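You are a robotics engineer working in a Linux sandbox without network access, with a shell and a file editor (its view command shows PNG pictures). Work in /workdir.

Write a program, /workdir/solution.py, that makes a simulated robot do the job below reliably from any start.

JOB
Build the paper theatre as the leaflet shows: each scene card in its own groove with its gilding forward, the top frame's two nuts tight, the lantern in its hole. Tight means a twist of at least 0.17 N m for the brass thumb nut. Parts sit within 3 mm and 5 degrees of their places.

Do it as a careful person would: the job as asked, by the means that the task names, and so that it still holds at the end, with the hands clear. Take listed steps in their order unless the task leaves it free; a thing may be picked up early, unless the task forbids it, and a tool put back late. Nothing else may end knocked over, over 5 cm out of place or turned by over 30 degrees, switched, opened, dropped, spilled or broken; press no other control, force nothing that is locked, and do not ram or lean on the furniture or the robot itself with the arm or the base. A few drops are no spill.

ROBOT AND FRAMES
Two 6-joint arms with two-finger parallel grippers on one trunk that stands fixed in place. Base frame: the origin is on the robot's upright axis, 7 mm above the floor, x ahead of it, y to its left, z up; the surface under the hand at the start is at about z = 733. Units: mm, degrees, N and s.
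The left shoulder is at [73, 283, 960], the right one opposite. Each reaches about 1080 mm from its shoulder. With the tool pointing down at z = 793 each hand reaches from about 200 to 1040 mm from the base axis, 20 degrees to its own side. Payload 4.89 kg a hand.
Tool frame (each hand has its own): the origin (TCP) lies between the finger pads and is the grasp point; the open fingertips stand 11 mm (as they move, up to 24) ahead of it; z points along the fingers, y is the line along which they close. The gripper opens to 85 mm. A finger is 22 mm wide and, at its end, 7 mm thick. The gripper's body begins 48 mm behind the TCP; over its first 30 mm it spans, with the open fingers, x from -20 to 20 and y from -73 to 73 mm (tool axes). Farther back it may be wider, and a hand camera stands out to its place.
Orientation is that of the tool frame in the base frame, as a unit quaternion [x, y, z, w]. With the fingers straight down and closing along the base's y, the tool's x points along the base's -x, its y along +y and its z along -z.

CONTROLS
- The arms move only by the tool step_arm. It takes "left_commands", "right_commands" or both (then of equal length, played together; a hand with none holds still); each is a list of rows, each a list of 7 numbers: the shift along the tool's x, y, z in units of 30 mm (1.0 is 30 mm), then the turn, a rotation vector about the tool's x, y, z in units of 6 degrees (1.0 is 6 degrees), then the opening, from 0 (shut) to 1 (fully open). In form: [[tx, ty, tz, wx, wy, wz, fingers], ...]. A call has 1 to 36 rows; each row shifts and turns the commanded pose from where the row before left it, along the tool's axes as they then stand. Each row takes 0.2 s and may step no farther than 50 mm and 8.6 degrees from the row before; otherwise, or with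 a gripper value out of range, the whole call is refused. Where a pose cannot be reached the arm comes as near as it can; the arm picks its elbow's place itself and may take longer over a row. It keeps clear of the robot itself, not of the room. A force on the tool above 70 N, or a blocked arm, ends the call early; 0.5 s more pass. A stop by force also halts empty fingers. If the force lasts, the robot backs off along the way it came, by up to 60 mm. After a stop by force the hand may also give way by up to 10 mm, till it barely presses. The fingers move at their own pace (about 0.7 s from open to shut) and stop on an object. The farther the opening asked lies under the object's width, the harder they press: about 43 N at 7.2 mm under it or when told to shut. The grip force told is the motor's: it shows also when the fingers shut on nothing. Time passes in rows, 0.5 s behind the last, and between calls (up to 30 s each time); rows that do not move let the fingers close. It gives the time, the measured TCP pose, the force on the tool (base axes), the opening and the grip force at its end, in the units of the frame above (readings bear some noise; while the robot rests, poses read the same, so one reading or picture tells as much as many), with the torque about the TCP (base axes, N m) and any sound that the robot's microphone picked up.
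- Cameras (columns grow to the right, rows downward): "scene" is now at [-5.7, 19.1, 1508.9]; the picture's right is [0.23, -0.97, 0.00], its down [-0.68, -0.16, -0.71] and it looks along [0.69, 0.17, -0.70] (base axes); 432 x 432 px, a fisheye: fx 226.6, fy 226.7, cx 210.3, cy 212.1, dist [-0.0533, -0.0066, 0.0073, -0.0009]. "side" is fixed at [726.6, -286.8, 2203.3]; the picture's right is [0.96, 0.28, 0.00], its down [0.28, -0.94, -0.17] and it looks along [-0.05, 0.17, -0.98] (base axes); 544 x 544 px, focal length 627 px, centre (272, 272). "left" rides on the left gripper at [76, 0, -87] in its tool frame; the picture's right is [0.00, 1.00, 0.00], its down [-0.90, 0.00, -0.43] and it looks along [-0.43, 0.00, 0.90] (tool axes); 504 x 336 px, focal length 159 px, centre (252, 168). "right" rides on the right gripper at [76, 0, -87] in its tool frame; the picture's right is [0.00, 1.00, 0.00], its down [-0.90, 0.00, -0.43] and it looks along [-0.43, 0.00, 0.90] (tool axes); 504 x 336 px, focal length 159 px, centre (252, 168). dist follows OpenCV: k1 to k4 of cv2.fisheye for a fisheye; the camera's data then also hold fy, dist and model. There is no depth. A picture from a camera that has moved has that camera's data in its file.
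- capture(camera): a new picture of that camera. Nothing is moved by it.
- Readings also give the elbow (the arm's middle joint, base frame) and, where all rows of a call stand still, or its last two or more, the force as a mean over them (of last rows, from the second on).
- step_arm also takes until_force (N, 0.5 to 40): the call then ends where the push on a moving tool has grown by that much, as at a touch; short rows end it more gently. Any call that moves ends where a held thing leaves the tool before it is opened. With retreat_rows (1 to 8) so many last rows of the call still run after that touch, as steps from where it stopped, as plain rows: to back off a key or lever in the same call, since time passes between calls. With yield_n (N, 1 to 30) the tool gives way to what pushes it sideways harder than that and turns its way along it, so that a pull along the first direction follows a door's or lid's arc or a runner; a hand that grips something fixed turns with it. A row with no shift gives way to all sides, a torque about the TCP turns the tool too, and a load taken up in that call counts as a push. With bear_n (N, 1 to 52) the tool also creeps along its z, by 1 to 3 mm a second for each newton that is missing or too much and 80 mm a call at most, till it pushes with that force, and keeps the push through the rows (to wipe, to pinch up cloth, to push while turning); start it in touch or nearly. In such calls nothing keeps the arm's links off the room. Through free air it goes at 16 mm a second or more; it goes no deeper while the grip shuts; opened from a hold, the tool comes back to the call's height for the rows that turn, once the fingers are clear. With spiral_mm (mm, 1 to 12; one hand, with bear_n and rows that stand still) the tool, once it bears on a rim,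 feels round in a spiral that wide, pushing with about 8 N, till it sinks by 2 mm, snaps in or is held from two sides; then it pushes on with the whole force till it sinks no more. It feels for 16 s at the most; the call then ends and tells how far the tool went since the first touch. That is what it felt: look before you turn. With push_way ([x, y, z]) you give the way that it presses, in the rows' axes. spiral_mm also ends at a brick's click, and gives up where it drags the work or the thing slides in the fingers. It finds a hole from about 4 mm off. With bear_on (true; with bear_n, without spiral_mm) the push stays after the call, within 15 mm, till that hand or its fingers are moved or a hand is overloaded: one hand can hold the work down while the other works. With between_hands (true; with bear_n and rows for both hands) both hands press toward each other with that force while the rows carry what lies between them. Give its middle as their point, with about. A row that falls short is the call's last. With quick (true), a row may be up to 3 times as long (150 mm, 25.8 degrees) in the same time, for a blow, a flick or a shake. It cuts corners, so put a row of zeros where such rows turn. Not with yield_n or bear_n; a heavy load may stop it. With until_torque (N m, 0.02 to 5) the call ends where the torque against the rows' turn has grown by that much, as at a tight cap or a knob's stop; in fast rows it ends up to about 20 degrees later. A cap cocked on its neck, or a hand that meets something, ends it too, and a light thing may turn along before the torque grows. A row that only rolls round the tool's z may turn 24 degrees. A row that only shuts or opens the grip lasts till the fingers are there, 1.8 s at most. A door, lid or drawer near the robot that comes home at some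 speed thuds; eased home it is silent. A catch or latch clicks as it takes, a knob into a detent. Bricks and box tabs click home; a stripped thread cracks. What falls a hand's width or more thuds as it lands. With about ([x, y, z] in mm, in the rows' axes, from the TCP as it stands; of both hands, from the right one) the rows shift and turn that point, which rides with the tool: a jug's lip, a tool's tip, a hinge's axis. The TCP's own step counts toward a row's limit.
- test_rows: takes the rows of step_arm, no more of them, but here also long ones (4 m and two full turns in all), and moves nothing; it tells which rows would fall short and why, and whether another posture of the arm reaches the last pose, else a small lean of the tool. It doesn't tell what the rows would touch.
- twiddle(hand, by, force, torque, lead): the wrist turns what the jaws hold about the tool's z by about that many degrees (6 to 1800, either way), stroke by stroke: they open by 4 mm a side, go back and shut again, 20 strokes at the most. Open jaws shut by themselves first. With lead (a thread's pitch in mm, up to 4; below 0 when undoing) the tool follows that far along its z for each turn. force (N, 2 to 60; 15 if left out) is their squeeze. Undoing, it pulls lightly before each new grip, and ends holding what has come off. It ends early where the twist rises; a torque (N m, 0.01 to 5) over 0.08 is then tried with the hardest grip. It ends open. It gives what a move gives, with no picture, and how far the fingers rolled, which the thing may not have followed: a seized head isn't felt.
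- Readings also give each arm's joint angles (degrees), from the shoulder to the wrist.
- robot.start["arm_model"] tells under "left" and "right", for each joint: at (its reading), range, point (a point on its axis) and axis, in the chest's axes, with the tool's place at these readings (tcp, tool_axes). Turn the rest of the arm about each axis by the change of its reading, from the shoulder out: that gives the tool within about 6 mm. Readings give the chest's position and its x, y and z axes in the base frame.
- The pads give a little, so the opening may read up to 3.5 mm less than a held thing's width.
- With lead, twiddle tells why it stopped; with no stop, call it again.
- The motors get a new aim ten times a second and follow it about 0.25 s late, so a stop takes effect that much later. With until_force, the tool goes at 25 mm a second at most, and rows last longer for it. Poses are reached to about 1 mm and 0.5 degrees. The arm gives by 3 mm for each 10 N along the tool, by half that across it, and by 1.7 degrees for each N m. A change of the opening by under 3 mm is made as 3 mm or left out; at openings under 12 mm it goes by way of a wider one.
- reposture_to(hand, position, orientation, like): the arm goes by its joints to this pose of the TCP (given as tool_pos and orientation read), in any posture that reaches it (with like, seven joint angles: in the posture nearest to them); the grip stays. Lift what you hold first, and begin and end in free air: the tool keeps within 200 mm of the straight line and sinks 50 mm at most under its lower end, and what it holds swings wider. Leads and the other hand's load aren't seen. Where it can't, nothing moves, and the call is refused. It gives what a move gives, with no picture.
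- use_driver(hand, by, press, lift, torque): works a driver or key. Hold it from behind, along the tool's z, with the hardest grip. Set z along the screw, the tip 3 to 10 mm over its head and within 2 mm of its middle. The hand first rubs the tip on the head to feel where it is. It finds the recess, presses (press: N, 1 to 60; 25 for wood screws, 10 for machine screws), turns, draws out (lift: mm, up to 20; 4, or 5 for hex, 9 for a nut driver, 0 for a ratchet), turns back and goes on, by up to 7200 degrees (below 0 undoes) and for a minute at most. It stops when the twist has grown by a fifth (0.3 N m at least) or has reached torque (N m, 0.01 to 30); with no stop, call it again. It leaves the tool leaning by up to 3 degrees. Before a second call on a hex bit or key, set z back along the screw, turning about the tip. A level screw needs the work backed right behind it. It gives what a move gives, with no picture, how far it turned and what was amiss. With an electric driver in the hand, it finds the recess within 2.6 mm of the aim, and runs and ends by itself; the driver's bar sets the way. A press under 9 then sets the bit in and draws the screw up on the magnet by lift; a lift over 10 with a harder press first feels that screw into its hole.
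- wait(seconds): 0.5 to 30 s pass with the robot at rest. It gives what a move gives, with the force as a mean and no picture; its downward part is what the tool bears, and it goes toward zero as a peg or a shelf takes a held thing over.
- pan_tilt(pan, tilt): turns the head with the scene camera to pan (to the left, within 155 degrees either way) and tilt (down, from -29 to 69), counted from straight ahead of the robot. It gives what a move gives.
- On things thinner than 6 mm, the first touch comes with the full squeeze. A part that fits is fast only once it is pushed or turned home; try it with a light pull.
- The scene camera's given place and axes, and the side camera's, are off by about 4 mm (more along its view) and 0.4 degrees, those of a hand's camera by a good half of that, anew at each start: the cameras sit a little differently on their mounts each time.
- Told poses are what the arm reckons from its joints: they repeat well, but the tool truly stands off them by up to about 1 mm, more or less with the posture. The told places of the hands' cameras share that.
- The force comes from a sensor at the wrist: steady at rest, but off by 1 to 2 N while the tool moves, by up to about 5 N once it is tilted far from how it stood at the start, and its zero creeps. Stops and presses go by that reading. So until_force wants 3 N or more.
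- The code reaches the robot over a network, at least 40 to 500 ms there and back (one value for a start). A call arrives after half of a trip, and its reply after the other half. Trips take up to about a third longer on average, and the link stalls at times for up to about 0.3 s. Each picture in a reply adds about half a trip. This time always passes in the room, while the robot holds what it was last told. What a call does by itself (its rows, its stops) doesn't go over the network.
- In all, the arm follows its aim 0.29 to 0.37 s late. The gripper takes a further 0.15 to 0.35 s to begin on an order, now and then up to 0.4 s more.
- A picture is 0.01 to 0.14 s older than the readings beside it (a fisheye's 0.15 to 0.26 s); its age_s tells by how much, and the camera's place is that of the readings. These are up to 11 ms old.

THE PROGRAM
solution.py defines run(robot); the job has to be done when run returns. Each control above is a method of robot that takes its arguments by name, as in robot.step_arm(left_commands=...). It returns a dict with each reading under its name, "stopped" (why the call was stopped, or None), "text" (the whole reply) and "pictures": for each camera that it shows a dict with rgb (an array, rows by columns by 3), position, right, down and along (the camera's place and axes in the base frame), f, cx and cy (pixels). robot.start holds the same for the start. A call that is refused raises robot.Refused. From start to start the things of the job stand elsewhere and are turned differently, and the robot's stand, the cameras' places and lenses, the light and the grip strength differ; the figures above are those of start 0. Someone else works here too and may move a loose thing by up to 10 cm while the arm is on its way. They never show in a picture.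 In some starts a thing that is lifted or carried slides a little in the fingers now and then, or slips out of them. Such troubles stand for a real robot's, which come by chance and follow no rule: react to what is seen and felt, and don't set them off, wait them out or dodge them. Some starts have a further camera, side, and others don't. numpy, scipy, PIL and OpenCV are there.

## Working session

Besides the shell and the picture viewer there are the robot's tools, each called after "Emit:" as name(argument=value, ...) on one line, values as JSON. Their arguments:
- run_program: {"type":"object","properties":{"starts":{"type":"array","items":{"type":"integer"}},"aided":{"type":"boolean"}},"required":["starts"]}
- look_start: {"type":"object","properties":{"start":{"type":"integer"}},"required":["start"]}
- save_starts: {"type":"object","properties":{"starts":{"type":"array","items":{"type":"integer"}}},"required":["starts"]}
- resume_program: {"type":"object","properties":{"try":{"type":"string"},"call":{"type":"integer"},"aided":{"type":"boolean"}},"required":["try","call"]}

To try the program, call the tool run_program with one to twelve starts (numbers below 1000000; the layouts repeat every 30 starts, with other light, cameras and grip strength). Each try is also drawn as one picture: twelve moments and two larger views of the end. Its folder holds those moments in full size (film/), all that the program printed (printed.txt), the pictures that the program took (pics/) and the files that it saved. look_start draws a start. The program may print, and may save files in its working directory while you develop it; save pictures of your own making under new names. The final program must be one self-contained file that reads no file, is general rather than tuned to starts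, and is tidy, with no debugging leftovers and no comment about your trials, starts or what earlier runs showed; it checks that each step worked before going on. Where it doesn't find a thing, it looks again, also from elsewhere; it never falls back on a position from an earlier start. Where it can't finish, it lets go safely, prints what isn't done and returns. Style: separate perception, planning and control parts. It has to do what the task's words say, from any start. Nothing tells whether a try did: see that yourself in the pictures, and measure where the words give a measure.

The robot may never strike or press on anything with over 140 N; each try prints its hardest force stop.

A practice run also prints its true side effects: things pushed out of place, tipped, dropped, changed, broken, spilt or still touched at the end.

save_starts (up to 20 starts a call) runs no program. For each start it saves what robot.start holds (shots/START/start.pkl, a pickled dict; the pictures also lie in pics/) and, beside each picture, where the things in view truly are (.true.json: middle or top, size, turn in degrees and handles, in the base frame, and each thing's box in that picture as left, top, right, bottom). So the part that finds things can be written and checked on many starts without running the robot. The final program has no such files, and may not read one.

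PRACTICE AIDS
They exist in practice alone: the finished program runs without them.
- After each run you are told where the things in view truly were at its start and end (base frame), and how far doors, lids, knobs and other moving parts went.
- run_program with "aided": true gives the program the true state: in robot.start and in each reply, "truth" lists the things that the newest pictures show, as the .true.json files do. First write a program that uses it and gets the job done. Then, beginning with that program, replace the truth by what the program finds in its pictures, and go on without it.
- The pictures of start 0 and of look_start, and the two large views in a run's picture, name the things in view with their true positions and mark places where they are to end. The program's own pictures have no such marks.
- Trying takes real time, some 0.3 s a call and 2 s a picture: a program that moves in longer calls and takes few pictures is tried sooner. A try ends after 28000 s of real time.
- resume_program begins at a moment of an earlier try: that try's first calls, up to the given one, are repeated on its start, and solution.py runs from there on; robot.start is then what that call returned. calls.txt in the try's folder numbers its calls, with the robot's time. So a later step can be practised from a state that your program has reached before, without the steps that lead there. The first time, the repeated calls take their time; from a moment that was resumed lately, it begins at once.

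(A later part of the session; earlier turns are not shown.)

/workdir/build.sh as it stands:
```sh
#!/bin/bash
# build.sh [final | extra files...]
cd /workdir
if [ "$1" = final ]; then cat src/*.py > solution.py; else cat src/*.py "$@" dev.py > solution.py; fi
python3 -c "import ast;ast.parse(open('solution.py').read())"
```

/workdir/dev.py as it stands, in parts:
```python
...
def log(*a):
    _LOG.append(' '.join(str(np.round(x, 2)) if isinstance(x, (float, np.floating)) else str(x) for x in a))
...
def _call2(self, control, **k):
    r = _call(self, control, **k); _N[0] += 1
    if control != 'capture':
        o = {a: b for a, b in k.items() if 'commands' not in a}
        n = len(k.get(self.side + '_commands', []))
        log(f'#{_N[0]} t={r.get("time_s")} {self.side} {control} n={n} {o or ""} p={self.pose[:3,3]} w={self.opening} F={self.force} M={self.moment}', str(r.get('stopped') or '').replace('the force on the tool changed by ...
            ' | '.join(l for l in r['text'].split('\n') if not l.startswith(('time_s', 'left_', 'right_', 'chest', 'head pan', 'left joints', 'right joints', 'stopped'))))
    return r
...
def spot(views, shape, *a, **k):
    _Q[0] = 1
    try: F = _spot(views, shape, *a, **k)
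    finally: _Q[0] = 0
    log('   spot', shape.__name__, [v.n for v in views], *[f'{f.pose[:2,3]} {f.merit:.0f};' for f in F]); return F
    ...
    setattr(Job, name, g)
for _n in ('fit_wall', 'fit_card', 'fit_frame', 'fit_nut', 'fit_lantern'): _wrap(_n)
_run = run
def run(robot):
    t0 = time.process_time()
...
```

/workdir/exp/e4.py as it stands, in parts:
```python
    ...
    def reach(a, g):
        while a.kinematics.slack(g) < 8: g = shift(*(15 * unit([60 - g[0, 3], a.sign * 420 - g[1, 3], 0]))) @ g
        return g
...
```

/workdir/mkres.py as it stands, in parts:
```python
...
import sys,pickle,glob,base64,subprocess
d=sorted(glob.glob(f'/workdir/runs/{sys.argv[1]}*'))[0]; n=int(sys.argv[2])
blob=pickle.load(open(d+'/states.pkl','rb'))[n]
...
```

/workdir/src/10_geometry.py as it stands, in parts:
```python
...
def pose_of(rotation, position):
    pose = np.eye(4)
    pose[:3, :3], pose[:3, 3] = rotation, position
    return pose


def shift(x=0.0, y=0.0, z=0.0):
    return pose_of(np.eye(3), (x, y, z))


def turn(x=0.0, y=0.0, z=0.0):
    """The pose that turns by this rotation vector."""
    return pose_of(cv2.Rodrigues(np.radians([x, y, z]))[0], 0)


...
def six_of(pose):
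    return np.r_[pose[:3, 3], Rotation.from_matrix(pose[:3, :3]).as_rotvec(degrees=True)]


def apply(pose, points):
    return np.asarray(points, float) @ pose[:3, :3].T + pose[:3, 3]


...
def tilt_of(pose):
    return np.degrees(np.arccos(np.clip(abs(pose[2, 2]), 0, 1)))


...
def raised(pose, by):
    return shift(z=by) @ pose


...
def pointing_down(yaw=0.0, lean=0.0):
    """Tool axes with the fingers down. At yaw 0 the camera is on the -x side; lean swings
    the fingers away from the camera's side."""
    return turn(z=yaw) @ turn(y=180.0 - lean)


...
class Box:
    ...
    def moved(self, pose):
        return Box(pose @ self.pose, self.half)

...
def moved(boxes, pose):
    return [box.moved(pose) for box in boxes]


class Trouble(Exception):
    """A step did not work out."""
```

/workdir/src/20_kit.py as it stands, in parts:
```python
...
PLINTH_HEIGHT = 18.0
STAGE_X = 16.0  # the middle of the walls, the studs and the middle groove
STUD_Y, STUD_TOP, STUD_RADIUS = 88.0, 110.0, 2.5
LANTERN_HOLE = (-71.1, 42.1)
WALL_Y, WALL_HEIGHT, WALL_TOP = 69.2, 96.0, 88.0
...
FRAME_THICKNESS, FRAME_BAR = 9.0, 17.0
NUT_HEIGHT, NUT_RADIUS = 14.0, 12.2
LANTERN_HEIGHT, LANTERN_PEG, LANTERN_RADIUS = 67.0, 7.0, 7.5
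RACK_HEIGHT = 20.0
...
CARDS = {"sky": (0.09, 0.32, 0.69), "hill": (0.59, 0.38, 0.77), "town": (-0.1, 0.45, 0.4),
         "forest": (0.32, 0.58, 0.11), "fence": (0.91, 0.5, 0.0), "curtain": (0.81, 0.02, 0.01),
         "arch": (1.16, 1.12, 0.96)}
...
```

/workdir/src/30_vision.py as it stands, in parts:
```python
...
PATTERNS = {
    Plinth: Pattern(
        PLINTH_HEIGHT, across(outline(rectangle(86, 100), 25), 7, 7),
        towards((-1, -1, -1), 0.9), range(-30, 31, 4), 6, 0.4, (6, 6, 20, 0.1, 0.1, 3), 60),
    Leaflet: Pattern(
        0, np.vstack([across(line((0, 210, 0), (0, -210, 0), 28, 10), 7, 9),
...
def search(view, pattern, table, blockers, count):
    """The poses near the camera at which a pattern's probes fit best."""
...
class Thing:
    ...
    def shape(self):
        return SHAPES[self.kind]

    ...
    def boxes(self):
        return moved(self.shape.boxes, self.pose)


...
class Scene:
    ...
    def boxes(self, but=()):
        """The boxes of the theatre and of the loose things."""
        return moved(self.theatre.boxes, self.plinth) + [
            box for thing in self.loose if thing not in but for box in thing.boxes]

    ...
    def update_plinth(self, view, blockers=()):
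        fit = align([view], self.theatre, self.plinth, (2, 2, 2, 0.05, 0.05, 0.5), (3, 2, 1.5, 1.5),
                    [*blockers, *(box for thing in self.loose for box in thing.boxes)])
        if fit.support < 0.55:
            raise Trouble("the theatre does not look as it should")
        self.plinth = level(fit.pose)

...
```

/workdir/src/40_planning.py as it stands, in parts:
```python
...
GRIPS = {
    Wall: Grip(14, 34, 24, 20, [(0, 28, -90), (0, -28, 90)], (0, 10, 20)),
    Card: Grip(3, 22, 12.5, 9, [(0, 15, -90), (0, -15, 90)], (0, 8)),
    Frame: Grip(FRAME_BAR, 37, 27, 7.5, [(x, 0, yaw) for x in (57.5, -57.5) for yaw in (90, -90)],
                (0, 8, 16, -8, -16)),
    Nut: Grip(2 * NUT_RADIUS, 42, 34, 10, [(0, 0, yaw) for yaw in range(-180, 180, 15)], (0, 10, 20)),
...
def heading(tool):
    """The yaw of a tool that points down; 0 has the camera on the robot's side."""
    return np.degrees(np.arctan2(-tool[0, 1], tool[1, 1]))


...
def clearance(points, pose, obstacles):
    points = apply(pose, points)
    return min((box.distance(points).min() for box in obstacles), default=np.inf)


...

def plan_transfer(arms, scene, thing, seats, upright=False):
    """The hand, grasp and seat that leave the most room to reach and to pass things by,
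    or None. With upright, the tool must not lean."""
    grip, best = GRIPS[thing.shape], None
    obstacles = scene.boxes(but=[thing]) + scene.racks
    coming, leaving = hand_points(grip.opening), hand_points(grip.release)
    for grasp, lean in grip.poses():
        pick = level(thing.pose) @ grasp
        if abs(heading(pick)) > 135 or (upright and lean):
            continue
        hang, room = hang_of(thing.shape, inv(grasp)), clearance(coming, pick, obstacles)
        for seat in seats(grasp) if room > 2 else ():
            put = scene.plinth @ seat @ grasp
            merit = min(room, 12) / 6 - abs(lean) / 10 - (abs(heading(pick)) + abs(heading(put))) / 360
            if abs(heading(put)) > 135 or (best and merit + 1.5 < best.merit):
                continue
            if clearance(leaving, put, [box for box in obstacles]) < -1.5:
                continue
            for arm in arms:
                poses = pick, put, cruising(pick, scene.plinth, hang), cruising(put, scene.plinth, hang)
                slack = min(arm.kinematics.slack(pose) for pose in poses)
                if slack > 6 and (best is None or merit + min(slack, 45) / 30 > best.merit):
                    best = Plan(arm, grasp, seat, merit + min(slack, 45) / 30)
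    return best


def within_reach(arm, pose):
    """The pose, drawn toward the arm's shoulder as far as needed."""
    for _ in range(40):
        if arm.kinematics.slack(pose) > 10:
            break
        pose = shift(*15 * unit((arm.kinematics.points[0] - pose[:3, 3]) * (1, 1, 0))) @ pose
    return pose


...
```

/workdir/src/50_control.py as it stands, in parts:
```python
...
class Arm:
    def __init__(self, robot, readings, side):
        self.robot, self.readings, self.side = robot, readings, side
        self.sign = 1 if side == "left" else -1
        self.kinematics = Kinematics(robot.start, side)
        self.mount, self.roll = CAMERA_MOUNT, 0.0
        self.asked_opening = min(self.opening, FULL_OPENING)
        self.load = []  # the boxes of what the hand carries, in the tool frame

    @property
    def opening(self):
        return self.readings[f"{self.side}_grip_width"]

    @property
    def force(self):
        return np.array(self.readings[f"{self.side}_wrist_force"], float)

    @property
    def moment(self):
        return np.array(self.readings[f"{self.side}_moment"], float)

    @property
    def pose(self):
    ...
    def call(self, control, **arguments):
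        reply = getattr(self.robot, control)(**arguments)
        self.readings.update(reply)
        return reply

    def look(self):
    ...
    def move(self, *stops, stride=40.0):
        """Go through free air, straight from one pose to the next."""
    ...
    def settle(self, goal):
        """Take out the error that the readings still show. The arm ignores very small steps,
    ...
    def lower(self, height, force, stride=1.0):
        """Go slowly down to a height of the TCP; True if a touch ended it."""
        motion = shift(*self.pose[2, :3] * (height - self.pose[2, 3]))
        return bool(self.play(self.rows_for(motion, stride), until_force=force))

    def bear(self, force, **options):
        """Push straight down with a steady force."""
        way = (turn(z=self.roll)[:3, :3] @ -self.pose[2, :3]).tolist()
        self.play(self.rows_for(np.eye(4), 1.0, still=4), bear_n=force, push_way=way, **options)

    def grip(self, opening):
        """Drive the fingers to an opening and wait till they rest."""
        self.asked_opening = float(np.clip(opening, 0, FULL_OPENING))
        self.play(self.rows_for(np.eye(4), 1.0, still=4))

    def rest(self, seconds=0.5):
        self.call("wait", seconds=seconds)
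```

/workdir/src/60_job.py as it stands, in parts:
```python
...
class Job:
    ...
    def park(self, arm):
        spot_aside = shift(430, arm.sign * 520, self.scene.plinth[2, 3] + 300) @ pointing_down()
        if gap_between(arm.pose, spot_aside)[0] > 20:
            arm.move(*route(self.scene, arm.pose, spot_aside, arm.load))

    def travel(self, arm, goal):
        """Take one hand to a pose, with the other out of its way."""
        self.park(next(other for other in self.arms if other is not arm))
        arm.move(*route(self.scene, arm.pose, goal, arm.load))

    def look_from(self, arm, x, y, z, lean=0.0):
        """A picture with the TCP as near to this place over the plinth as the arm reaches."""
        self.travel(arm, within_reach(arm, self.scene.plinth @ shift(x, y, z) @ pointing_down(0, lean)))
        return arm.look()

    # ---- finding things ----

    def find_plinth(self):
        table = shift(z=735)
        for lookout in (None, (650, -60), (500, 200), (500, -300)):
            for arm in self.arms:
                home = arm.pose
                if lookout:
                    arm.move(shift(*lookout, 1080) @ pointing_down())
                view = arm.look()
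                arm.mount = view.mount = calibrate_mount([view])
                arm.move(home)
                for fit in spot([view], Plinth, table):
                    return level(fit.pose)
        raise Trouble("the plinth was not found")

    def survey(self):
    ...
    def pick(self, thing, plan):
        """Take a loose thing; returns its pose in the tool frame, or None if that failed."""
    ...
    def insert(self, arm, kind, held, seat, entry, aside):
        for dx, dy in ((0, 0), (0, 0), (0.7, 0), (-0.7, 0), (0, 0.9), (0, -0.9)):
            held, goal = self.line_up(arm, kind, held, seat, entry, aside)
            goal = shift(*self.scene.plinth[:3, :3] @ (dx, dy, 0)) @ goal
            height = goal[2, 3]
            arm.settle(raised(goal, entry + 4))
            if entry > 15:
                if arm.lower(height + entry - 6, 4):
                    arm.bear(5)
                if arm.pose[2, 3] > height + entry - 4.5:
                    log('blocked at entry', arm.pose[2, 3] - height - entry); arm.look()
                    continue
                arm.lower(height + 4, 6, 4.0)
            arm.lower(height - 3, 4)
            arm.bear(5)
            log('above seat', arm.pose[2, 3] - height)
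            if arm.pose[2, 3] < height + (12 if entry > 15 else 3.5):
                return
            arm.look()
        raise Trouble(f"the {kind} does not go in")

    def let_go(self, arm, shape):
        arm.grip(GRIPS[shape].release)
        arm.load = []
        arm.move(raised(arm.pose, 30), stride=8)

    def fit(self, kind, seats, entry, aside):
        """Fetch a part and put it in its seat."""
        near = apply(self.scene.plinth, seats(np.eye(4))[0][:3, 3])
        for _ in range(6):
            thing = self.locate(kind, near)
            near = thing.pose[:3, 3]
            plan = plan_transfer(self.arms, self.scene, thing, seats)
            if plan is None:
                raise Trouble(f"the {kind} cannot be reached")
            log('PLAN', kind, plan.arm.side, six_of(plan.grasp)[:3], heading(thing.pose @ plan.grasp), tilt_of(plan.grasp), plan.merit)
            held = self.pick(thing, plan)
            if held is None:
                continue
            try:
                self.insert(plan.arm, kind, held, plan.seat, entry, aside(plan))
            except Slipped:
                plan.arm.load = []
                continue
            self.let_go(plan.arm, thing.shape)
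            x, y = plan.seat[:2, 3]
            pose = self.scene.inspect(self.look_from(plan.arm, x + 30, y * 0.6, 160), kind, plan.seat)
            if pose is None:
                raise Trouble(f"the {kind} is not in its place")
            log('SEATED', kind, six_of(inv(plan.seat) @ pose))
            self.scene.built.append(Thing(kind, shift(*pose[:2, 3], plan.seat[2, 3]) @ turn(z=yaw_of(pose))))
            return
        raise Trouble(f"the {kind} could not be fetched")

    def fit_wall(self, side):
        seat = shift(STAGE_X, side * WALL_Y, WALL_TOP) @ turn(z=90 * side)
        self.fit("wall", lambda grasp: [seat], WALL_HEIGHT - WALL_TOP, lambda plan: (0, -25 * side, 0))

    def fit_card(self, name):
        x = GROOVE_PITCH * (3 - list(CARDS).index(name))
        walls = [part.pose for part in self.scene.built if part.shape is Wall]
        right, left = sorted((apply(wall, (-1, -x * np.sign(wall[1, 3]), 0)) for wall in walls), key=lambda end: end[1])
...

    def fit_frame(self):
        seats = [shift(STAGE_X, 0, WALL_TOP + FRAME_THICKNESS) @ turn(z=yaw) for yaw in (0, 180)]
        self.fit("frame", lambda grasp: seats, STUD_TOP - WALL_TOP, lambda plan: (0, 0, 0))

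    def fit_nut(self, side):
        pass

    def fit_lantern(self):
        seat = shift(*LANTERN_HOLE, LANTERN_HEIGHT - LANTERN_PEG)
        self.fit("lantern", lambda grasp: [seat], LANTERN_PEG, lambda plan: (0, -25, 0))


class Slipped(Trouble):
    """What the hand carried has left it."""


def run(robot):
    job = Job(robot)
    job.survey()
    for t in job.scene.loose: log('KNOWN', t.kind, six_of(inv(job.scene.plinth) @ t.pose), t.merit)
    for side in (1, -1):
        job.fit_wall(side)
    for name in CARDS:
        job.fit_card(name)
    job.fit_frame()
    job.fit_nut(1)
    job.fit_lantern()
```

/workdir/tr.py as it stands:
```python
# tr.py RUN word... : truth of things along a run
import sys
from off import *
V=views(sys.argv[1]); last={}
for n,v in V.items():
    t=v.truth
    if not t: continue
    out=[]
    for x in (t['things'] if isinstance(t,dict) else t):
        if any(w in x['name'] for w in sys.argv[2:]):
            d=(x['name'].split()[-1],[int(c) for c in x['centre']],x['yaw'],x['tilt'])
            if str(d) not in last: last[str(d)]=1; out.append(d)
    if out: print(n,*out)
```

```bash
cd /workdir && R=$(ls runs | tail -1); echo $R; sed -n 1p runs/$R/log.txt; grep -E 'PLAN|above|twi|Error|Trouble' runs/$R/log.txt | sed -E "s/\{'hand.*'by'/by/; s/F=\[[^]]*\]//" | cut -c1-220; python3 tr.py $R nut frame
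```

```text
016_start1
[[-170.0, 170.0], [-95.0, 112.0], [2.0, 164.0], [-66.0, 273.0], [-170.0, 170.0], [-175.0, 175.0]] [-0.  0.  1.] [ 0. -0. -1.]
#349 t=1297.5 left twiddle n=0 by: 90, 'lead': 1.0, 'torque': 0.2} p=[717.  180.9 874.3] w=37.7  M=[ 0.14 -0.15  0.01] the twist at the wrist rose to the torque asked for fingers rolled: 0.0 | strokes: 2
twi -3.6 [8.9, 35.1, 0.0, 84.2, 119.2, 90.0, 5.4]
#351 t=1310.9 left twiddle n=0 by: 90, 'lead': 1.0, 'torque': 0.25} p=[717.2 181.  874.3] w=37.7  M=[ 0.13 -0.33  0.03] the twist at the wrist rose to the torque asked for fingers rolled: 0.0 | strokes: 2
twi -9.11 [8.9, 35.1, 0.0, 84.2, 119.2, 90.0, -0.2]
#353 t=1324.4 left twiddle n=0 by: 90, 'lead': 1.0, 'torque': 0.3} p=[717.1 181.1 874.3] w=37.7  M=[ 0.01 -0.28  0.03] the twist at the wrist rose to the torque asked for fingers rolled: 0.0 | strokes: 2
twi -12.45 [8.9, 35.1, 0.0, 84.2, 119.2, 90.0, -3.5]
#355 t=1338.6 left twiddle n=0 by: 90, 'lead': 1.0, 'torque': 0.3} p=[717.4 180.8 874.4] w=36.7  M=[ 0.01 -0.29  0.02] the twist at the wrist rose to the torque asked for fingers rolled: 19.0 | strokes: 2
twi -37.86 [8.9, 35.1, 0.0, 84.1, 119.1, 90.0, -28.8]
#357 t=1348.4 left twiddle n=0 by: 90, 'lead': 1.0, 'torque': 0.4} p=[717.6 181.  874.3] w=37.7  M=[-0.1  -0.17  0.01]  fingers rolled: 90.0 | strokes: 2
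twi -127.74 [9.0, 35.1, 0.0, 84.1, 119.3, 90.1, -118.8]
#359 t=1365.5 left twiddle n=0 by: 90, 'lead': 1.0, 'torque': 0.5} p=[717.6 180.7 874.4] w=37.7  M=[ 0.   -0.32  0.02]  fingers rolled: 90.0 | strokes: 2
twi -157.21 [8.9, 35.0, 0.0, 84.3, 119.6, 90.0, -148.3]
#361 t=1389.5 left twiddle n=0 by: 90, 'lead': 1.0, 'torque': 0.7} p=[717.5 180.7 874.5] w=37.7  M=[ 0.04 -0.35  0.02]  fingers rolled: 90.0 | strokes: 2
twi -126.82 [9.0, 35.0, 0.0, 84.2, 119.5, 90.0, -117.7]
#372 t=1421.4 left twiddle n=0 by: 90, 'lead': 1.0, 'torque': 0.2} p=[730.3   5.1 875.1] w=37.7  M=[-0.14 -0.25  0.01] the twist at the wrist rose to the torque asked for fingers rolled: 0.0 | strokes: 2
twi -36.89 [21.9, 46.5, 0.0, 63.8, 110.5, 89.8, -15.0]
#374 t=1434.3 left twiddle n=0 by: 90, 'lead': 1.0, 'torque': 0.25} p=[730.4   5.  875.1] w=36.7  M=[ 0.01 -0.24  0.01] the twist at the wrist rose to the torque asked for fingers rolled: 0.0 | strokes: 2
twi -40.44 [21.9, 46.5, 0.0, 63.7, 110.4, 89.8, -18.4]
#376 t=1447.5 left twiddle n=0 by: 90, 'lead': 1.0, 'torque': 0.3} p=[730.4   4.9 875.2] w=37.7  M=[ 0.01 -0.2   0.01] the twist at the wrist rose to the torque asked for fingers rolled: 0.0 | strokes: 2
twi -41.89 [21.9, 46.5, 0.0, 63.7, 110.4, 89.8, -20.0]
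#378 t=1460.6 left twiddle n=0 by: 90, 'lead': 1.0, 'torque': 0.3} p=[730.4   4.7 875.2] w=37.7  M=[ 0.05 -0.2   0.01] the twist at the wrist rose to the torque asked for fingers rolled: 0.0 | strokes: 2
twi -43.23 [21.9, 46.5, 0.0, 63.7, 110.4, 89.8, -21.2]
#380 t=1471.3 left twiddle n=0 by: 90, 'lead': 1.0, 'torque': 0.4} p=[729.4   4.5 874.9] w=37.7  M=[-0.01 -0.18  0.02]  fingers rolled: 90.0 | strokes: 2
twi -133.13 [22.0, 46.4, 0.0, 64.1, 110.8, 89.9, -111.1]
#382 t=1487.9 left twiddle n=0 by: 90, 'lead': 1.0, 'torque': 0.5} p=[730.3   5.3 874.9] w=37.7  M=[ 0.04 -0.16  0.02]  fingers rolled: 90.0 | strokes: 2
twi -162.67 [21.9, 46.5, 0.0, 63.7, 110.3, 89.8, -140.7]
#384 t=1512.4 left twiddle n=0 by: 90, 'lead': 1.0, 'torque': 0.7} p=[729.3   5.3 874.9] w=37.7  M=[-0.01 -0.19  0.01]  fingers rolled: 90.0 | strokes: 2
twi -132.0 [21.9, 46.4, 0.0, 64.0, 110.5, 89.7, -110.1]
350 ('frame', [724, 94, 841], 94.0, 0) ('nut', [718, 181, 853], 145.0, 0) ('nut', [730, 5, 853], 86.0, 0)
352 ('nut', [718, 181, 853], 140.0, 0)
354 ('nut', [718, 181, 853], 138.0, 0)
356 ('frame', [723, 94, 841], 94.0, 0) ('nut', [717, 181, 853], 132.0, 0)
358 ('nut', [717, 181, 853], 129.0, 0)
360 ('nut', [718, 181, 853], 126.0, 0)
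362 ('nut', [718, 181, 853], 125.0, 0)
379 ('frame', [724, 93, 841], 94.0, 0)
381 ('nut', [718, 181, 853], 124.0, 0) ('nut', [730, 5, 853], 85.0, 0)
385 ('nut', [729, 5, 853], 84.0, 0)
```

```bash
cd /workdir && python3 - <<'E'
p='src/20_kit.py'; s=open(p).read()
s=s.replace('''NUT_HEIGHT, NUT_RADIUS = 14.0, 12.2
''','''FRAME_TOP = WALL_TOP + FRAME_THICKNESS
NUT_HEIGHT, NUT_RADIUS = 14.0, 12.2
THREAD_PITCH, THREAD_TURNS = 1.0, 6.0  # from where a nut rests on its stud down to the frame
SNUG, TIGHT = 0.22, 0.28  # twists in N m, both above the 0.17 that is asked for
''')
open(p,'w').write(s)

p='src/40_planning.py'; s=open(p).read()
s=s.replace('''def plan_transfer(arms, scene, thing, seats, upright=False):
    """The hand, grasp and seat that leave the most room to reach and to pass things by,
    or None. With upright, the tool must not lean."""''','''def plan_transfer(arms, scene, thing, seats):
    """The hand, grasp and seat that leave the most room to reach and to pass things by, or None."""''')
s=s.replace("if abs(heading(pick)) > 135 or (upright and lean):","if abs(heading(pick)) > 135:")
s=s.replace('''            if clearance(leaving, put, [box for box in obstacles]) < -1.5:
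                continue
''','''            room_to_put = clearance(leaving, put, obstacles)
            if room_to_put < -1.5:
                continue
            merit += min(room_to_put - 5, 0) / 2
''')
s=s.replace('''def within_reach(arm, pose):''','''def plan_screwing(arms, nut):
    """The hand that best reaches straight down to a nut, and its pose there."""
    grasp = next(GRIPS[Nut].poses())[0]
    poses = [shift(*apply(nut, grasp[:3, 3])) @ pointing_down(yaw) for yaw in (0, 45, -45)]
    slack, arm, pose = max(((min(arm.kinematics.slack(pose), arm.kinematics.slack(raised(pose, 40))), arm, pose)
                            for arm in arms for pose in poses), key=lambda choice: choice[0])
    if slack < 3:
        raise Trouble("no hand reaches straight down to a nut")
    return arm, pose


def within_reach(arm, pose):''')
open(p,'w').write(s)

p='src/50_control.py'; s=open(p).read()
s=s.replace('''    @property
    def pose(self):''','''    @property
    def wrist(self):
        return self.readings[f"{self.side}_joint angles"][-1]

    @property
    def pose(self):''')
s=s.replace('''    def rest(self''','''    def twiddle(self, degrees, torque):
        """Screw a nut down; tells how far the fingers rolled and whether the twist was reached."""
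        reply = self.call("twiddle", hand=self.side, by=degrees, lead=THREAD_PITCH, torque=torque)
        self.asked_opening = self.opening
        return reply["fingers rolled"], "rose to the torque" in (reply["stopped"] or "")

    def unwind(self, wrist):
        """Roll the tool back to a reading of the last joint."""
        half = turn(z=(self.wrist - wrist) / 2)
        self.move(self.pose @ half, self.pose @ half @ half)

    def rest(self''')
open(p,'w').write(s)

p='src/60_job.py'; s=open(p).read()
s=s.replace("                    log('blocked at entry', arm.pose[2, 3] - height - entry); arm.look()\n","")
s=s.replace("            log('above seat', arm.pose[2, 3] - height)\n","")
s=s.replace("                return\n            arm.look()\n","                return\n")
s=s.replace("            log('PLAN', kind, plan.arm.side, six_of(plan.grasp)[:3], heading(thing.pose @ plan.grasp), tilt_of(plan.grasp), plan.merit)\n","")
s=s.replace("            log('SEATED', kind, six_of(inv(plan.seat) @ pose))\n","")
s=s.replace('''        view = arm.look()
        scene.update_plinth(view, moved(shape.boxes, view.tool @ held))
        return held,''','''        view = arm.look()
        if shape is Lantern:
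            measured = measure_in_hand(view, shape, held)
            held = held if measured is None else measured
        scene.update_plinth(view, moved(shape.boxes, view.tool @ held))
        return held,''')
s=s.replace('''            plan = plan_transfer(self.arms, self.scene, thing, seats)
            if plan is None:
                raise Trouble(f"the {kind} cannot be reached")
''','''            plan = plan_transfer(self.arms, self.scene, thing, seats)
            if plan is None:
                self.bring_nearer(thing)
                continue
''')
s=s.replace('''    def fit(self, kind''','''    def bring_nearer(self, thing):
        """Set a thing down in front of the plinth, where both hands reach."""
        scene, height = self.scene, PATTERNS[thing.shape].height - PLINTH_HEIGHT
        spots = [shift(-135, y, height) for y in (0, -50, 50)]
        free = [spot for spot in spots if clearance(spot[None, :3, 3], scene.plinth, scene.boxes()) > 35]
        plan = thing.shape is Nut and plan_transfer(self.arms, scene, thing, facing_robot(free))
        if not plan:
            raise Trouble(f"the {thing.kind} cannot be reached")
        held = self.pick(thing, plan)
        if held is not None:
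            goal = scene.plinth @ plan.seat @ inv(held)
            self.travel(plan.arm, raised(goal, 12))
            plan.arm.lower(goal[2, 3] - 1, 4)
            plan.arm.bear(3)
            self.let_go(plan.arm, thing.shape)
            scene.loose.append(Thing(thing.kind, scene.plinth @ plan.seat, thing.merit))

    def fit(self, kind''')
s=s[:s.index('    def fit_frame(self):')]+'''    def fit_frame(self):
        seats = [shift(STAGE_X, 0, FRAME_TOP) @ turn(z=yaw) for yaw in (0, 180)]
        self.fit("frame", lambda grasp: seats, STUD_TOP - WALL_TOP, lambda plan: (0, 0, 0))

    def fit_nut(self, side):
        top = FRAME_TOP + THREAD_TURNS * THREAD_PITCH + NUT_HEIGHT
        self.fit("nut", facing_robot([shift(STAGE_X, side * STUD_Y, top)]),
                 STUD_TOP + NUT_HEIGHT - top, lambda plan: (0, -25 * side, 0))

    def fit_lantern(self):
        seat = shift(*LANTERN_HOLE, LANTERN_HEIGHT - LANTERN_PEG)
        self.fit("lantern", facing_robot([seat]), LANTERN_PEG, lambda plan: (0, -25, 0))

    # ---- the nuts ----

    def screw(self, nut, turns):
        """Screw a nut down by so many turns, or till it is tight. Tells how many degrees it
        went before it was snug, or None if it did not get snug."""
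        scene, lowest = self.scene, FRAME_TOP + NUT_HEIGHT
        arm, pose = plan_screwing(self.arms, scene.plinth @ nut.pose)
        arm.grip(GRIPS[Nut].opening)
        self.travel(arm, raised(pose, 35))
        scene.update_plinth(arm.look())
        pose = shift(*apply(scene.plinth, nut.pose[:3, 3])[:2] - pose[:2, 3], 0) @ pose
        arm.settle(raised(pose, 15))
        wrist, offset = arm.wrist, pose[2, 3] - nut.pose[2, 3]
        total, snug = 0.0, False
        for left in range(360 * turns, 0, -720):
            arm.move(pose_of(arm.pose[:3, :3], (*pose[:2, 3], offset + nut.pose[2, 3])), stride=6)
            rolled, snug = arm.twiddle(min(left, 720), SNUG)
            total += rolled
            nut.pose[2, 3] = lowest if snug else max(lowest, nut.pose[2, 3] - THREAD_PITCH * rolled / 360)
            if snug:
                arm.twiddle(45, TIGHT)
                break
        arm.move(raised(arm.pose, 30), stride=10)
        arm.unwind(wrist)
        return total if snug else None

    def tighten_nuts(self):
        """The studs stand outside the walls, so that one nut alone would lever the frame up:
        the first is left a turn short, and then both are tightened in turn till they hold."""
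        first, second = (part for part in self.scene.built if part.shape is Nut)
        self.screw(first, int(THREAD_TURNS) - 1)
        holding = 0
        for nut in (second, first) * 4:
            went = self.screw(nut, int(THREAD_TURNS) + 4)
            if went is None:
                raise Trouble("a nut turns without getting tight")
            holding = holding + 1 if went < 15 else 0
            if holding == 2:
                return
        raise Trouble("the nuts do not stay tight")


def facing_robot(seats):
    """Seats for a round part, turned so that the hand comes from the robot's side."""
    return lambda grasp: [seat @ turn(z=yaw - heading(grasp))
                          for seat in seats for yaw in (0, 30, -30, 60, -60)]


class Slipped(Trouble):
    """What the hand carried has left it."""


def run(robot):
    job = Job(robot)
    job.survey()
    for side in (1, -1):
        job.fit_wall(side)
    for name in CARDS:
        job.fit_card(name)
    job.fit_frame()
    for side in (-1, 1):
        job.fit_nut(side)
    job.tighten_nuts()
    job.fit_lantern()
    for arm in job.arms:
        job.park(arm)


'''
open(p,'w').write(s)

p='dev.py'; s=open(p).read()
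s=s.replace("'fit_nut', 'fit_lantern')","'fit_nut', 'tighten_nuts', 'fit_lantern')")
s=s.replace("_run = run\n",'''_plan = plan_transfer
def plan_transfer(arms, scene, thing, seats, *a, **k):
    p = _plan(arms, scene, thing, seats, *a, **k)
    log('PLAN', thing.kind, six_of(inv(scene.plinth) @ thing.pose), *((p.arm.side, 'grasp', six_of(p.grasp)[:3], 'pick', heading(thing.pose @ p.grasp), 'put', heading(p.seat @ p.grasp), 'lean', tilt_of(p.grasp), p.merit) if p else ('NONE',)))
    return p
_insp = Scene.inspect
def _insp2(self, view, kind, seat, *a, **k):
    p = _insp(self, view, kind, seat, *a, **k); log('SEATED', kind, None if p is None else six_of(inv(seat) @ p)); return p
Scene.inspect = _insp2
_mih = measure_in_hand
def measure_in_hand(view, shape, held, *a, **k):
    p = _mih(view, shape, held, *a, **k); log('INHAND', shape.__name__, view.n, None if p is None else six_of(p @ inv(held))); return p
_conf = Scene.confirm
def _conf2(self, view, thing):
    r = _conf(self, view, thing)
    if not r: log('GONE', thing.kind, view.n)
    return r
Scene.confirm = _conf2
_run = run
''')
s=s.replace("if 'commands' not in a}","if 'commands' not in a and a not in ('push_way', 'hand')}")
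open(p,'w').write(s)
E
./build.sh
cat > sm.py <<'E'
# sm.py RUNGLOB : one-line-per-part summary
import sys,glob,re
for d in sorted(glob.glob(f'/workdir/runs/{sys.argv[1]}*')):
    L=open(d+'/log.txt').read().split('\n'); out=[]; cur=None
    for l in L:
        if l.startswith('STATE'): cur=dict(tag=re.sub(r"[(),']|fit_|card ",'',l.split(' ',2)[2])+'@'+l.split()[1],plans=0,inh=0,odd=[]); out.append(cur)
        elif cur is None: continue
        elif l.startswith('PLAN'):
            cur['plans']+=1
            if 'NONE' in l: cur['odd'].append('noplan')
        elif l.startswith('INHAND'):
            cur['inh']+=1
            if 'None' in l: cur['odd'].append('inhand?'+l.split()[2])
        elif l.startswith('GONE'): cur['odd'].append('gone'+l.split()[2])
        elif l.startswith('SEATED') and 'None' in l: cur['odd'].append('unseated')
        elif l.startswith('#') and re.search('thud|sound|left the tool|leaves|slip|crack|blocked',l): cur['odd'].append('EVENT'+l.split()[0])
    print(d.split('/')[-1],' '.join(f"[{c['tag']} p{c['plans']} h{c['inh']} {' '.join(c['odd'])}]" for c in out if c['plans']>1 or c['odd'] or c['inh']>(2 if 'lantern' in c['tag'] else 1)),'|',out[-1]['tag'] if out else '',[l for l in L if re.match(r'\w*(Trouble|Error|Slipped|Refused)|solution\.',l)], L[-2])
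E
```

```text
(no output)
```

Emit:
run_program(starts=[2,3,4,5], aided=true)

```text
start 2: the program ran to its end; ended at 463 s after 213 calls; force stops 0; side effects: none; picture: runs/017_start2/film.png
truly, at the start (base frame, mm): grooved wall middle [740.0, 140.0, 787.0], turned -176.0 degrees; grooved wall middle [731.0, -331.0, 787.0], turned -176.0 degrees; sky scene card middle [682.0, -334.0, 782.0], turned -86.0 degrees; hill scene card middle [653.0, 135.0, 782.0], turned -86.0 degrees; town scene card middle [573.0, 130.0, 782.0], turned -86.0 degrees; forest scene card middle [643.0, -337.0, 782.0], turned -86.0 degrees; fence scene card middle [691.0, 137.0, 782.0], turned -86.0 degrees; curtain scene card middle [604.0, -339.0, 782.0], turned -86.0 degrees; arch scene card middle [612.0, 132.0, 782.0], turned -86.0 degrees; top frame middle [871.0, -354.0, 738.0], turned -63.0 degrees; toy street lantern middle [680.0, -455.0, 772.0], turned -86.0 degrees; brass thumb nut middle [583.0, -76.0, 741.0], turned -114.0 degrees; brass thumb nut middle [531.0, 218.0, 741.0], turned 111.0 degrees; theatre plinth middle [718.0, -97.0, 798.0], turned -86.0 degrees
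truly, at the end (base frame, mm): grooved wall middle [730.0, -26.0, 792.0], turned -86.0 degrees; grooved wall middle [738.0, -164.0, 792.0], turned 94.0 degrees; sky scene card middle [782.0, -93.0, 795.0], turned -86.0 degrees; hill scene card middle [766.0, -92.0, 795.0], turned -86.0 degrees; town scene card middle [750.0, -94.0, 795.0], turned -86.0 degrees; forest scene card middle [734.0, -95.0, 795.0], turned -86.0 degrees; fence scene card middle [691.0, 137.0, 782.0], turned -86.0 degrees; curtain scene card middle [604.0, -339.0, 782.0], turned -86.0 degrees; arch scene card middle [612.0, 132.0, 782.0], turned -86.0 degrees; top frame middle [871.0, -354.0, 738.0], turned -63.0 degrees; toy street lantern middle [680.0, -455.0, 772.0], turned -86.0 degrees; brass thumb nut middle [583.0, -76.0, 741.0], turned -114.0 degrees; brass thumb nut middle [531.0, 218.0, 741.0], turned 111.0 degrees; theatre plinth middle [718.0, -97.0, 798.0], turned -86.0 degrees; leaflet middle [1000.0, 9.0, 866.0], turned -84.0 degrees
FAILED Trouble('the forest is not in its place')

start 3: the program ran to its end; ended at 704 s after 328 calls; force stops 0; side effects: none; picture: runs/017_start3/film.png
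truly, at the start (base frame, mm): grooved wall middle [701.0, 197.0, 786.0], turned 179.0 degrees; grooved wall middle [650.0, -272.0, 786.0], turned 179.0 degrees; sky scene card middle [600.0, -271.0, 781.0], turned -91.0 degrees; hill scene card middle [613.0, 199.0, 781.0], turned -91.0 degrees; town scene card middle [533.0, 201.0, 781.0], turned -91.0 degrees; forest scene card middle [562.0, -270.0, 781.0], turned -91.0 degrees; fence scene card middle [652.0, 198.0, 781.0], turned -91.0 degrees; curtain scene card middle [523.0, -269.0, 781.0], turned -91.0 degrees; arch scene card middle [572.0, 200.0, 781.0], turned -91.0 degrees; top frame middle [751.0, -280.0, 737.0], turned -85.0 degrees; toy street lantern middle [589.0, -391.0, 771.0], turned -91.0 degrees; brass thumb nut middle [655.0, 314.0, 740.0], turned -162.0 degrees; brass thumb nut middle [529.0, 346.0, 740.0], turned -61.0 degrees; theatre plinth middle [657.0, -37.0, 797.0], turned -91.0 degrees
truly, at the end (base frame, mm): grooved wall middle [675.0, 32.0, 791.0], turned -91.0 degrees; grooved wall middle [672.0, -107.0, 791.0], turned 89.0 degrees; sky scene card middle [721.0, -38.0, 794.0], turned -91.0 degrees; hill scene card middle [705.0, -39.0, 794.0], turned -91.0 degrees; town scene card middle [689.0, -38.0, 794.0], turned -91.0 degrees; forest scene card middle [673.0, -38.0, 794.0], turned -91.0 degrees; fence scene card middle [657.0, -38.0, 794.0], turned -91.0 degrees; curtain scene card middle [641.0, -37.0, 794.0], turned -91.0 degrees; arch scene card middle [626.0, -37.0, 794.0], turned -91.0 degrees; top frame middle [673.0, -38.0, 843.0], turned -91.0 degrees; toy street lantern middle [589.0, -391.0, 771.0], turned -91.0 degrees; brass thumb nut middle [655.0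, 314.0, 740.0], turned -162.0 degrees; brass thumb nut middle [529.0, 346.0, 740.0], turned -61.0 degrees; theatre plinth middle [657.0, -37.0, 797.0], turned -91.0 degrees; leaflet middle [978.0, -176.0, 865.0], turned -86.0 degrees
FAILED Trouble('the theatre does not look as it should')

start 4: the program ran to its end; ended at 1105 s after 474 calls; force stops 0; side effects: none; picture: runs/017_start4/film.png
truly, at the start (base frame, mm): grooved wall middle [662.0, 205.0, 795.0], turned -175.0 degrees; grooved wall middle [663.0, -267.0, 795.0], turned -175.0 degrees; sky scene card middle [614.0, -271.0, 790.0], turned -85.0 degrees; hill scene card middle [574.0, 197.0, 790.0], turned -85.0 degrees; town scene card middle [495.0, 190.0, 790.0], turned -85.0 degrees; forest scene card middle [575.0, -275.0, 790.0], turned -85.0 degrees; fence scene card middle [613.0, 200.0, 790.0], turned -85.0 degrees; curtain scene card middle [536.0, -278.0, 790.0], turned -85.0 degrees; arch scene card middle [533.0, 194.0, 790.0], turned -85.0 degrees; top frame middle [760.0, -252.0, 746.0], turned -91.0 degrees; toy street lantern middle [615.0, -392.0, 780.0], turned -85.0 degrees; brass thumb nut middle [606.0, 462.0, 749.0], turned -169.0 degrees; brass thumb nut middle [784.0, 69.0, 749.0], turned 166.0 degrees; theatre plinth middle [644.0, -33.0, 806.0], turned -85.0 degrees; leaflet middle [989.0, -56.0, 874.0], turned -98.0 degrees
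truly, at the end (base frame, mm): grooved wall middle [654.0, 38.0, 800.0], turned -85.0 degrees; grooved wall middle [666.0, -99.0, 800.0], turned 95.0 degrees; sky scene card middle [707.0, -25.0, 803.0], turned -85.0 degrees; hill scene card middle [692.0, -27.0, 803.0], turned -85.0 degrees; town scene card middle [676.0, -29.0, 803.0], turned -85.0 degrees; forest scene card middle [660.0, -31.0, 803.0], turned -85.0 degrees; fence scene card middle [644.0, -32.0, 803.0], turned -85.0 degrees; curtain scene card middle [628.0, -33.0, 803.0], turned -85.0 degrees; arch scene card middle [613.0, -35.0, 803.0], turned -85.0 degrees; top frame middle [660.0, -30.0, 852.0], turned -85.0 degrees; toy street lantern middle [615.0, -392.0, 780.0], turned -85.0 degrees; brass thumb nut middle [652.0, 57.0, 870.0], turned -167.0 degrees; brass thumb nut middle [668.0, -118.0, 865.0], turned -57.0 degrees; theatre plinth middle [644.0, -32.0, 806.0], turned -85.0 degrees; leaflet middle [989.0, -56.0, 874.0], turned -98.0 degrees
FAILED Trouble('the right hand did not get where it should: out of reach')

start 5: the program ran to its end; ended at 583 s after 327 calls; force stops 0; side effects: pt curtain is still touched; picture: runs/017_start5/film.png
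truly, at the start (base frame, mm): grooved wall middle [754.0, 261.0, 799.0], turned 178.0 degrees; grooved wall middle [700.0, -208.0, 799.0], turned 178.0 degrees; sky scene card middle [651.0, -206.0, 794.0], turned -92.0 degrees; hill scene card middle [666.0, 263.0, 794.0], turned -92.0 degrees; town scene card middle [586.0, 266.0, 794.0], turned -92.0 degrees; forest scene card middle [612.0, -205.0, 794.0], turned -92.0 degrees; fence scene card middle [705.0, 262.0, 794.0], turned -92.0 degrees; curtain scene card middle [573.0, -204.0, 794.0], turned -92.0 degrees; arch scene card middle [625.0, 265.0, 794.0], turned -92.0 degrees; top frame middle [863.0, -287.0, 750.0], turned -177.0 degrees; toy street lantern middle [638.0, -326.0, 784.0], turned -92.0 degrees; brass thumb nut middle [841.0, 194.0, 753.0], turned -136.0 degrees; brass thumb nut middle [690.0, 384.0, 753.0], turned 143.0 degrees; theatre plinth middle [709.0, 27.0, 810.0], turned -92.0 degrees
truly, at the end (base frame, mm): grooved wall middle [728.0, 95.0, 804.0], turned -91.0 degrees; grooved wall middle [724.0, -43.0, 804.0], turned 88.0 degrees; sky scene card middle [773.0, 25.0, 807.0], turned -92.0 degrees; hill scene card middle [757.0, 25.0, 807.0], turned -92.0 degrees; town scene card middle [741.0, 26.0, 807.0], turned -92.0 degrees; forest scene card middle [725.0, 27.0, 807.0], turned -92.0 degrees; fence scene card middle [709.0, 27.0, 807.0], turned -92.0 degrees; curtain scene card middle [694.0, 18.0, 895.0], turned -92.0 degrees; arch scene card middle [625.0, 265.0, 794.0], turned -92.0 degrees; top frame middle [863.0, -287.0, 750.0], turned -177.0 degrees; toy street lantern middle [638.0, -326.0, 784.0], turned -92.0 degrees; brass thumb nut middle [841.0, 194.0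, 753.0], turned -136.0 degrees; brass thumb nut middle [690.0, 384.0, 753.0], turned 143.0 degrees; theatre plinth middle [709.0, 27.0, 810.0], turned -92.0 degrees; leaflet middle [1018.0, 40.0, 878.0], turned -96.0 degrees
FAILED Trouble('the curtain does not go in')
```

```bash
cd /workdir; ls runs | tail -4; python3 sm.py 017
```

```text
017_start2
017_start3
017_start4
017_start5
017_start2 [wall 1@19 p1 h2 ] [card forest@182 p1 h1 unseated] | card forest@182 [] cpu 13.87
017_start3  | frame@296 [] cpu 15.68
017_start4 [card hill@109 p2 h1 EVENT#121] [card arch@286 p4 h1 gone289 gone299 gone309] [nut 1@407 p2 h1 EVENT#420] | tighten_nuts@456 [] cpu 22.25
017_start5 [card curtain@236 p1 h6 inhand?257 inhand?269 inhand?281 inhand?293 inhand?305] | card curtain@236 [] cpu 16.17
```

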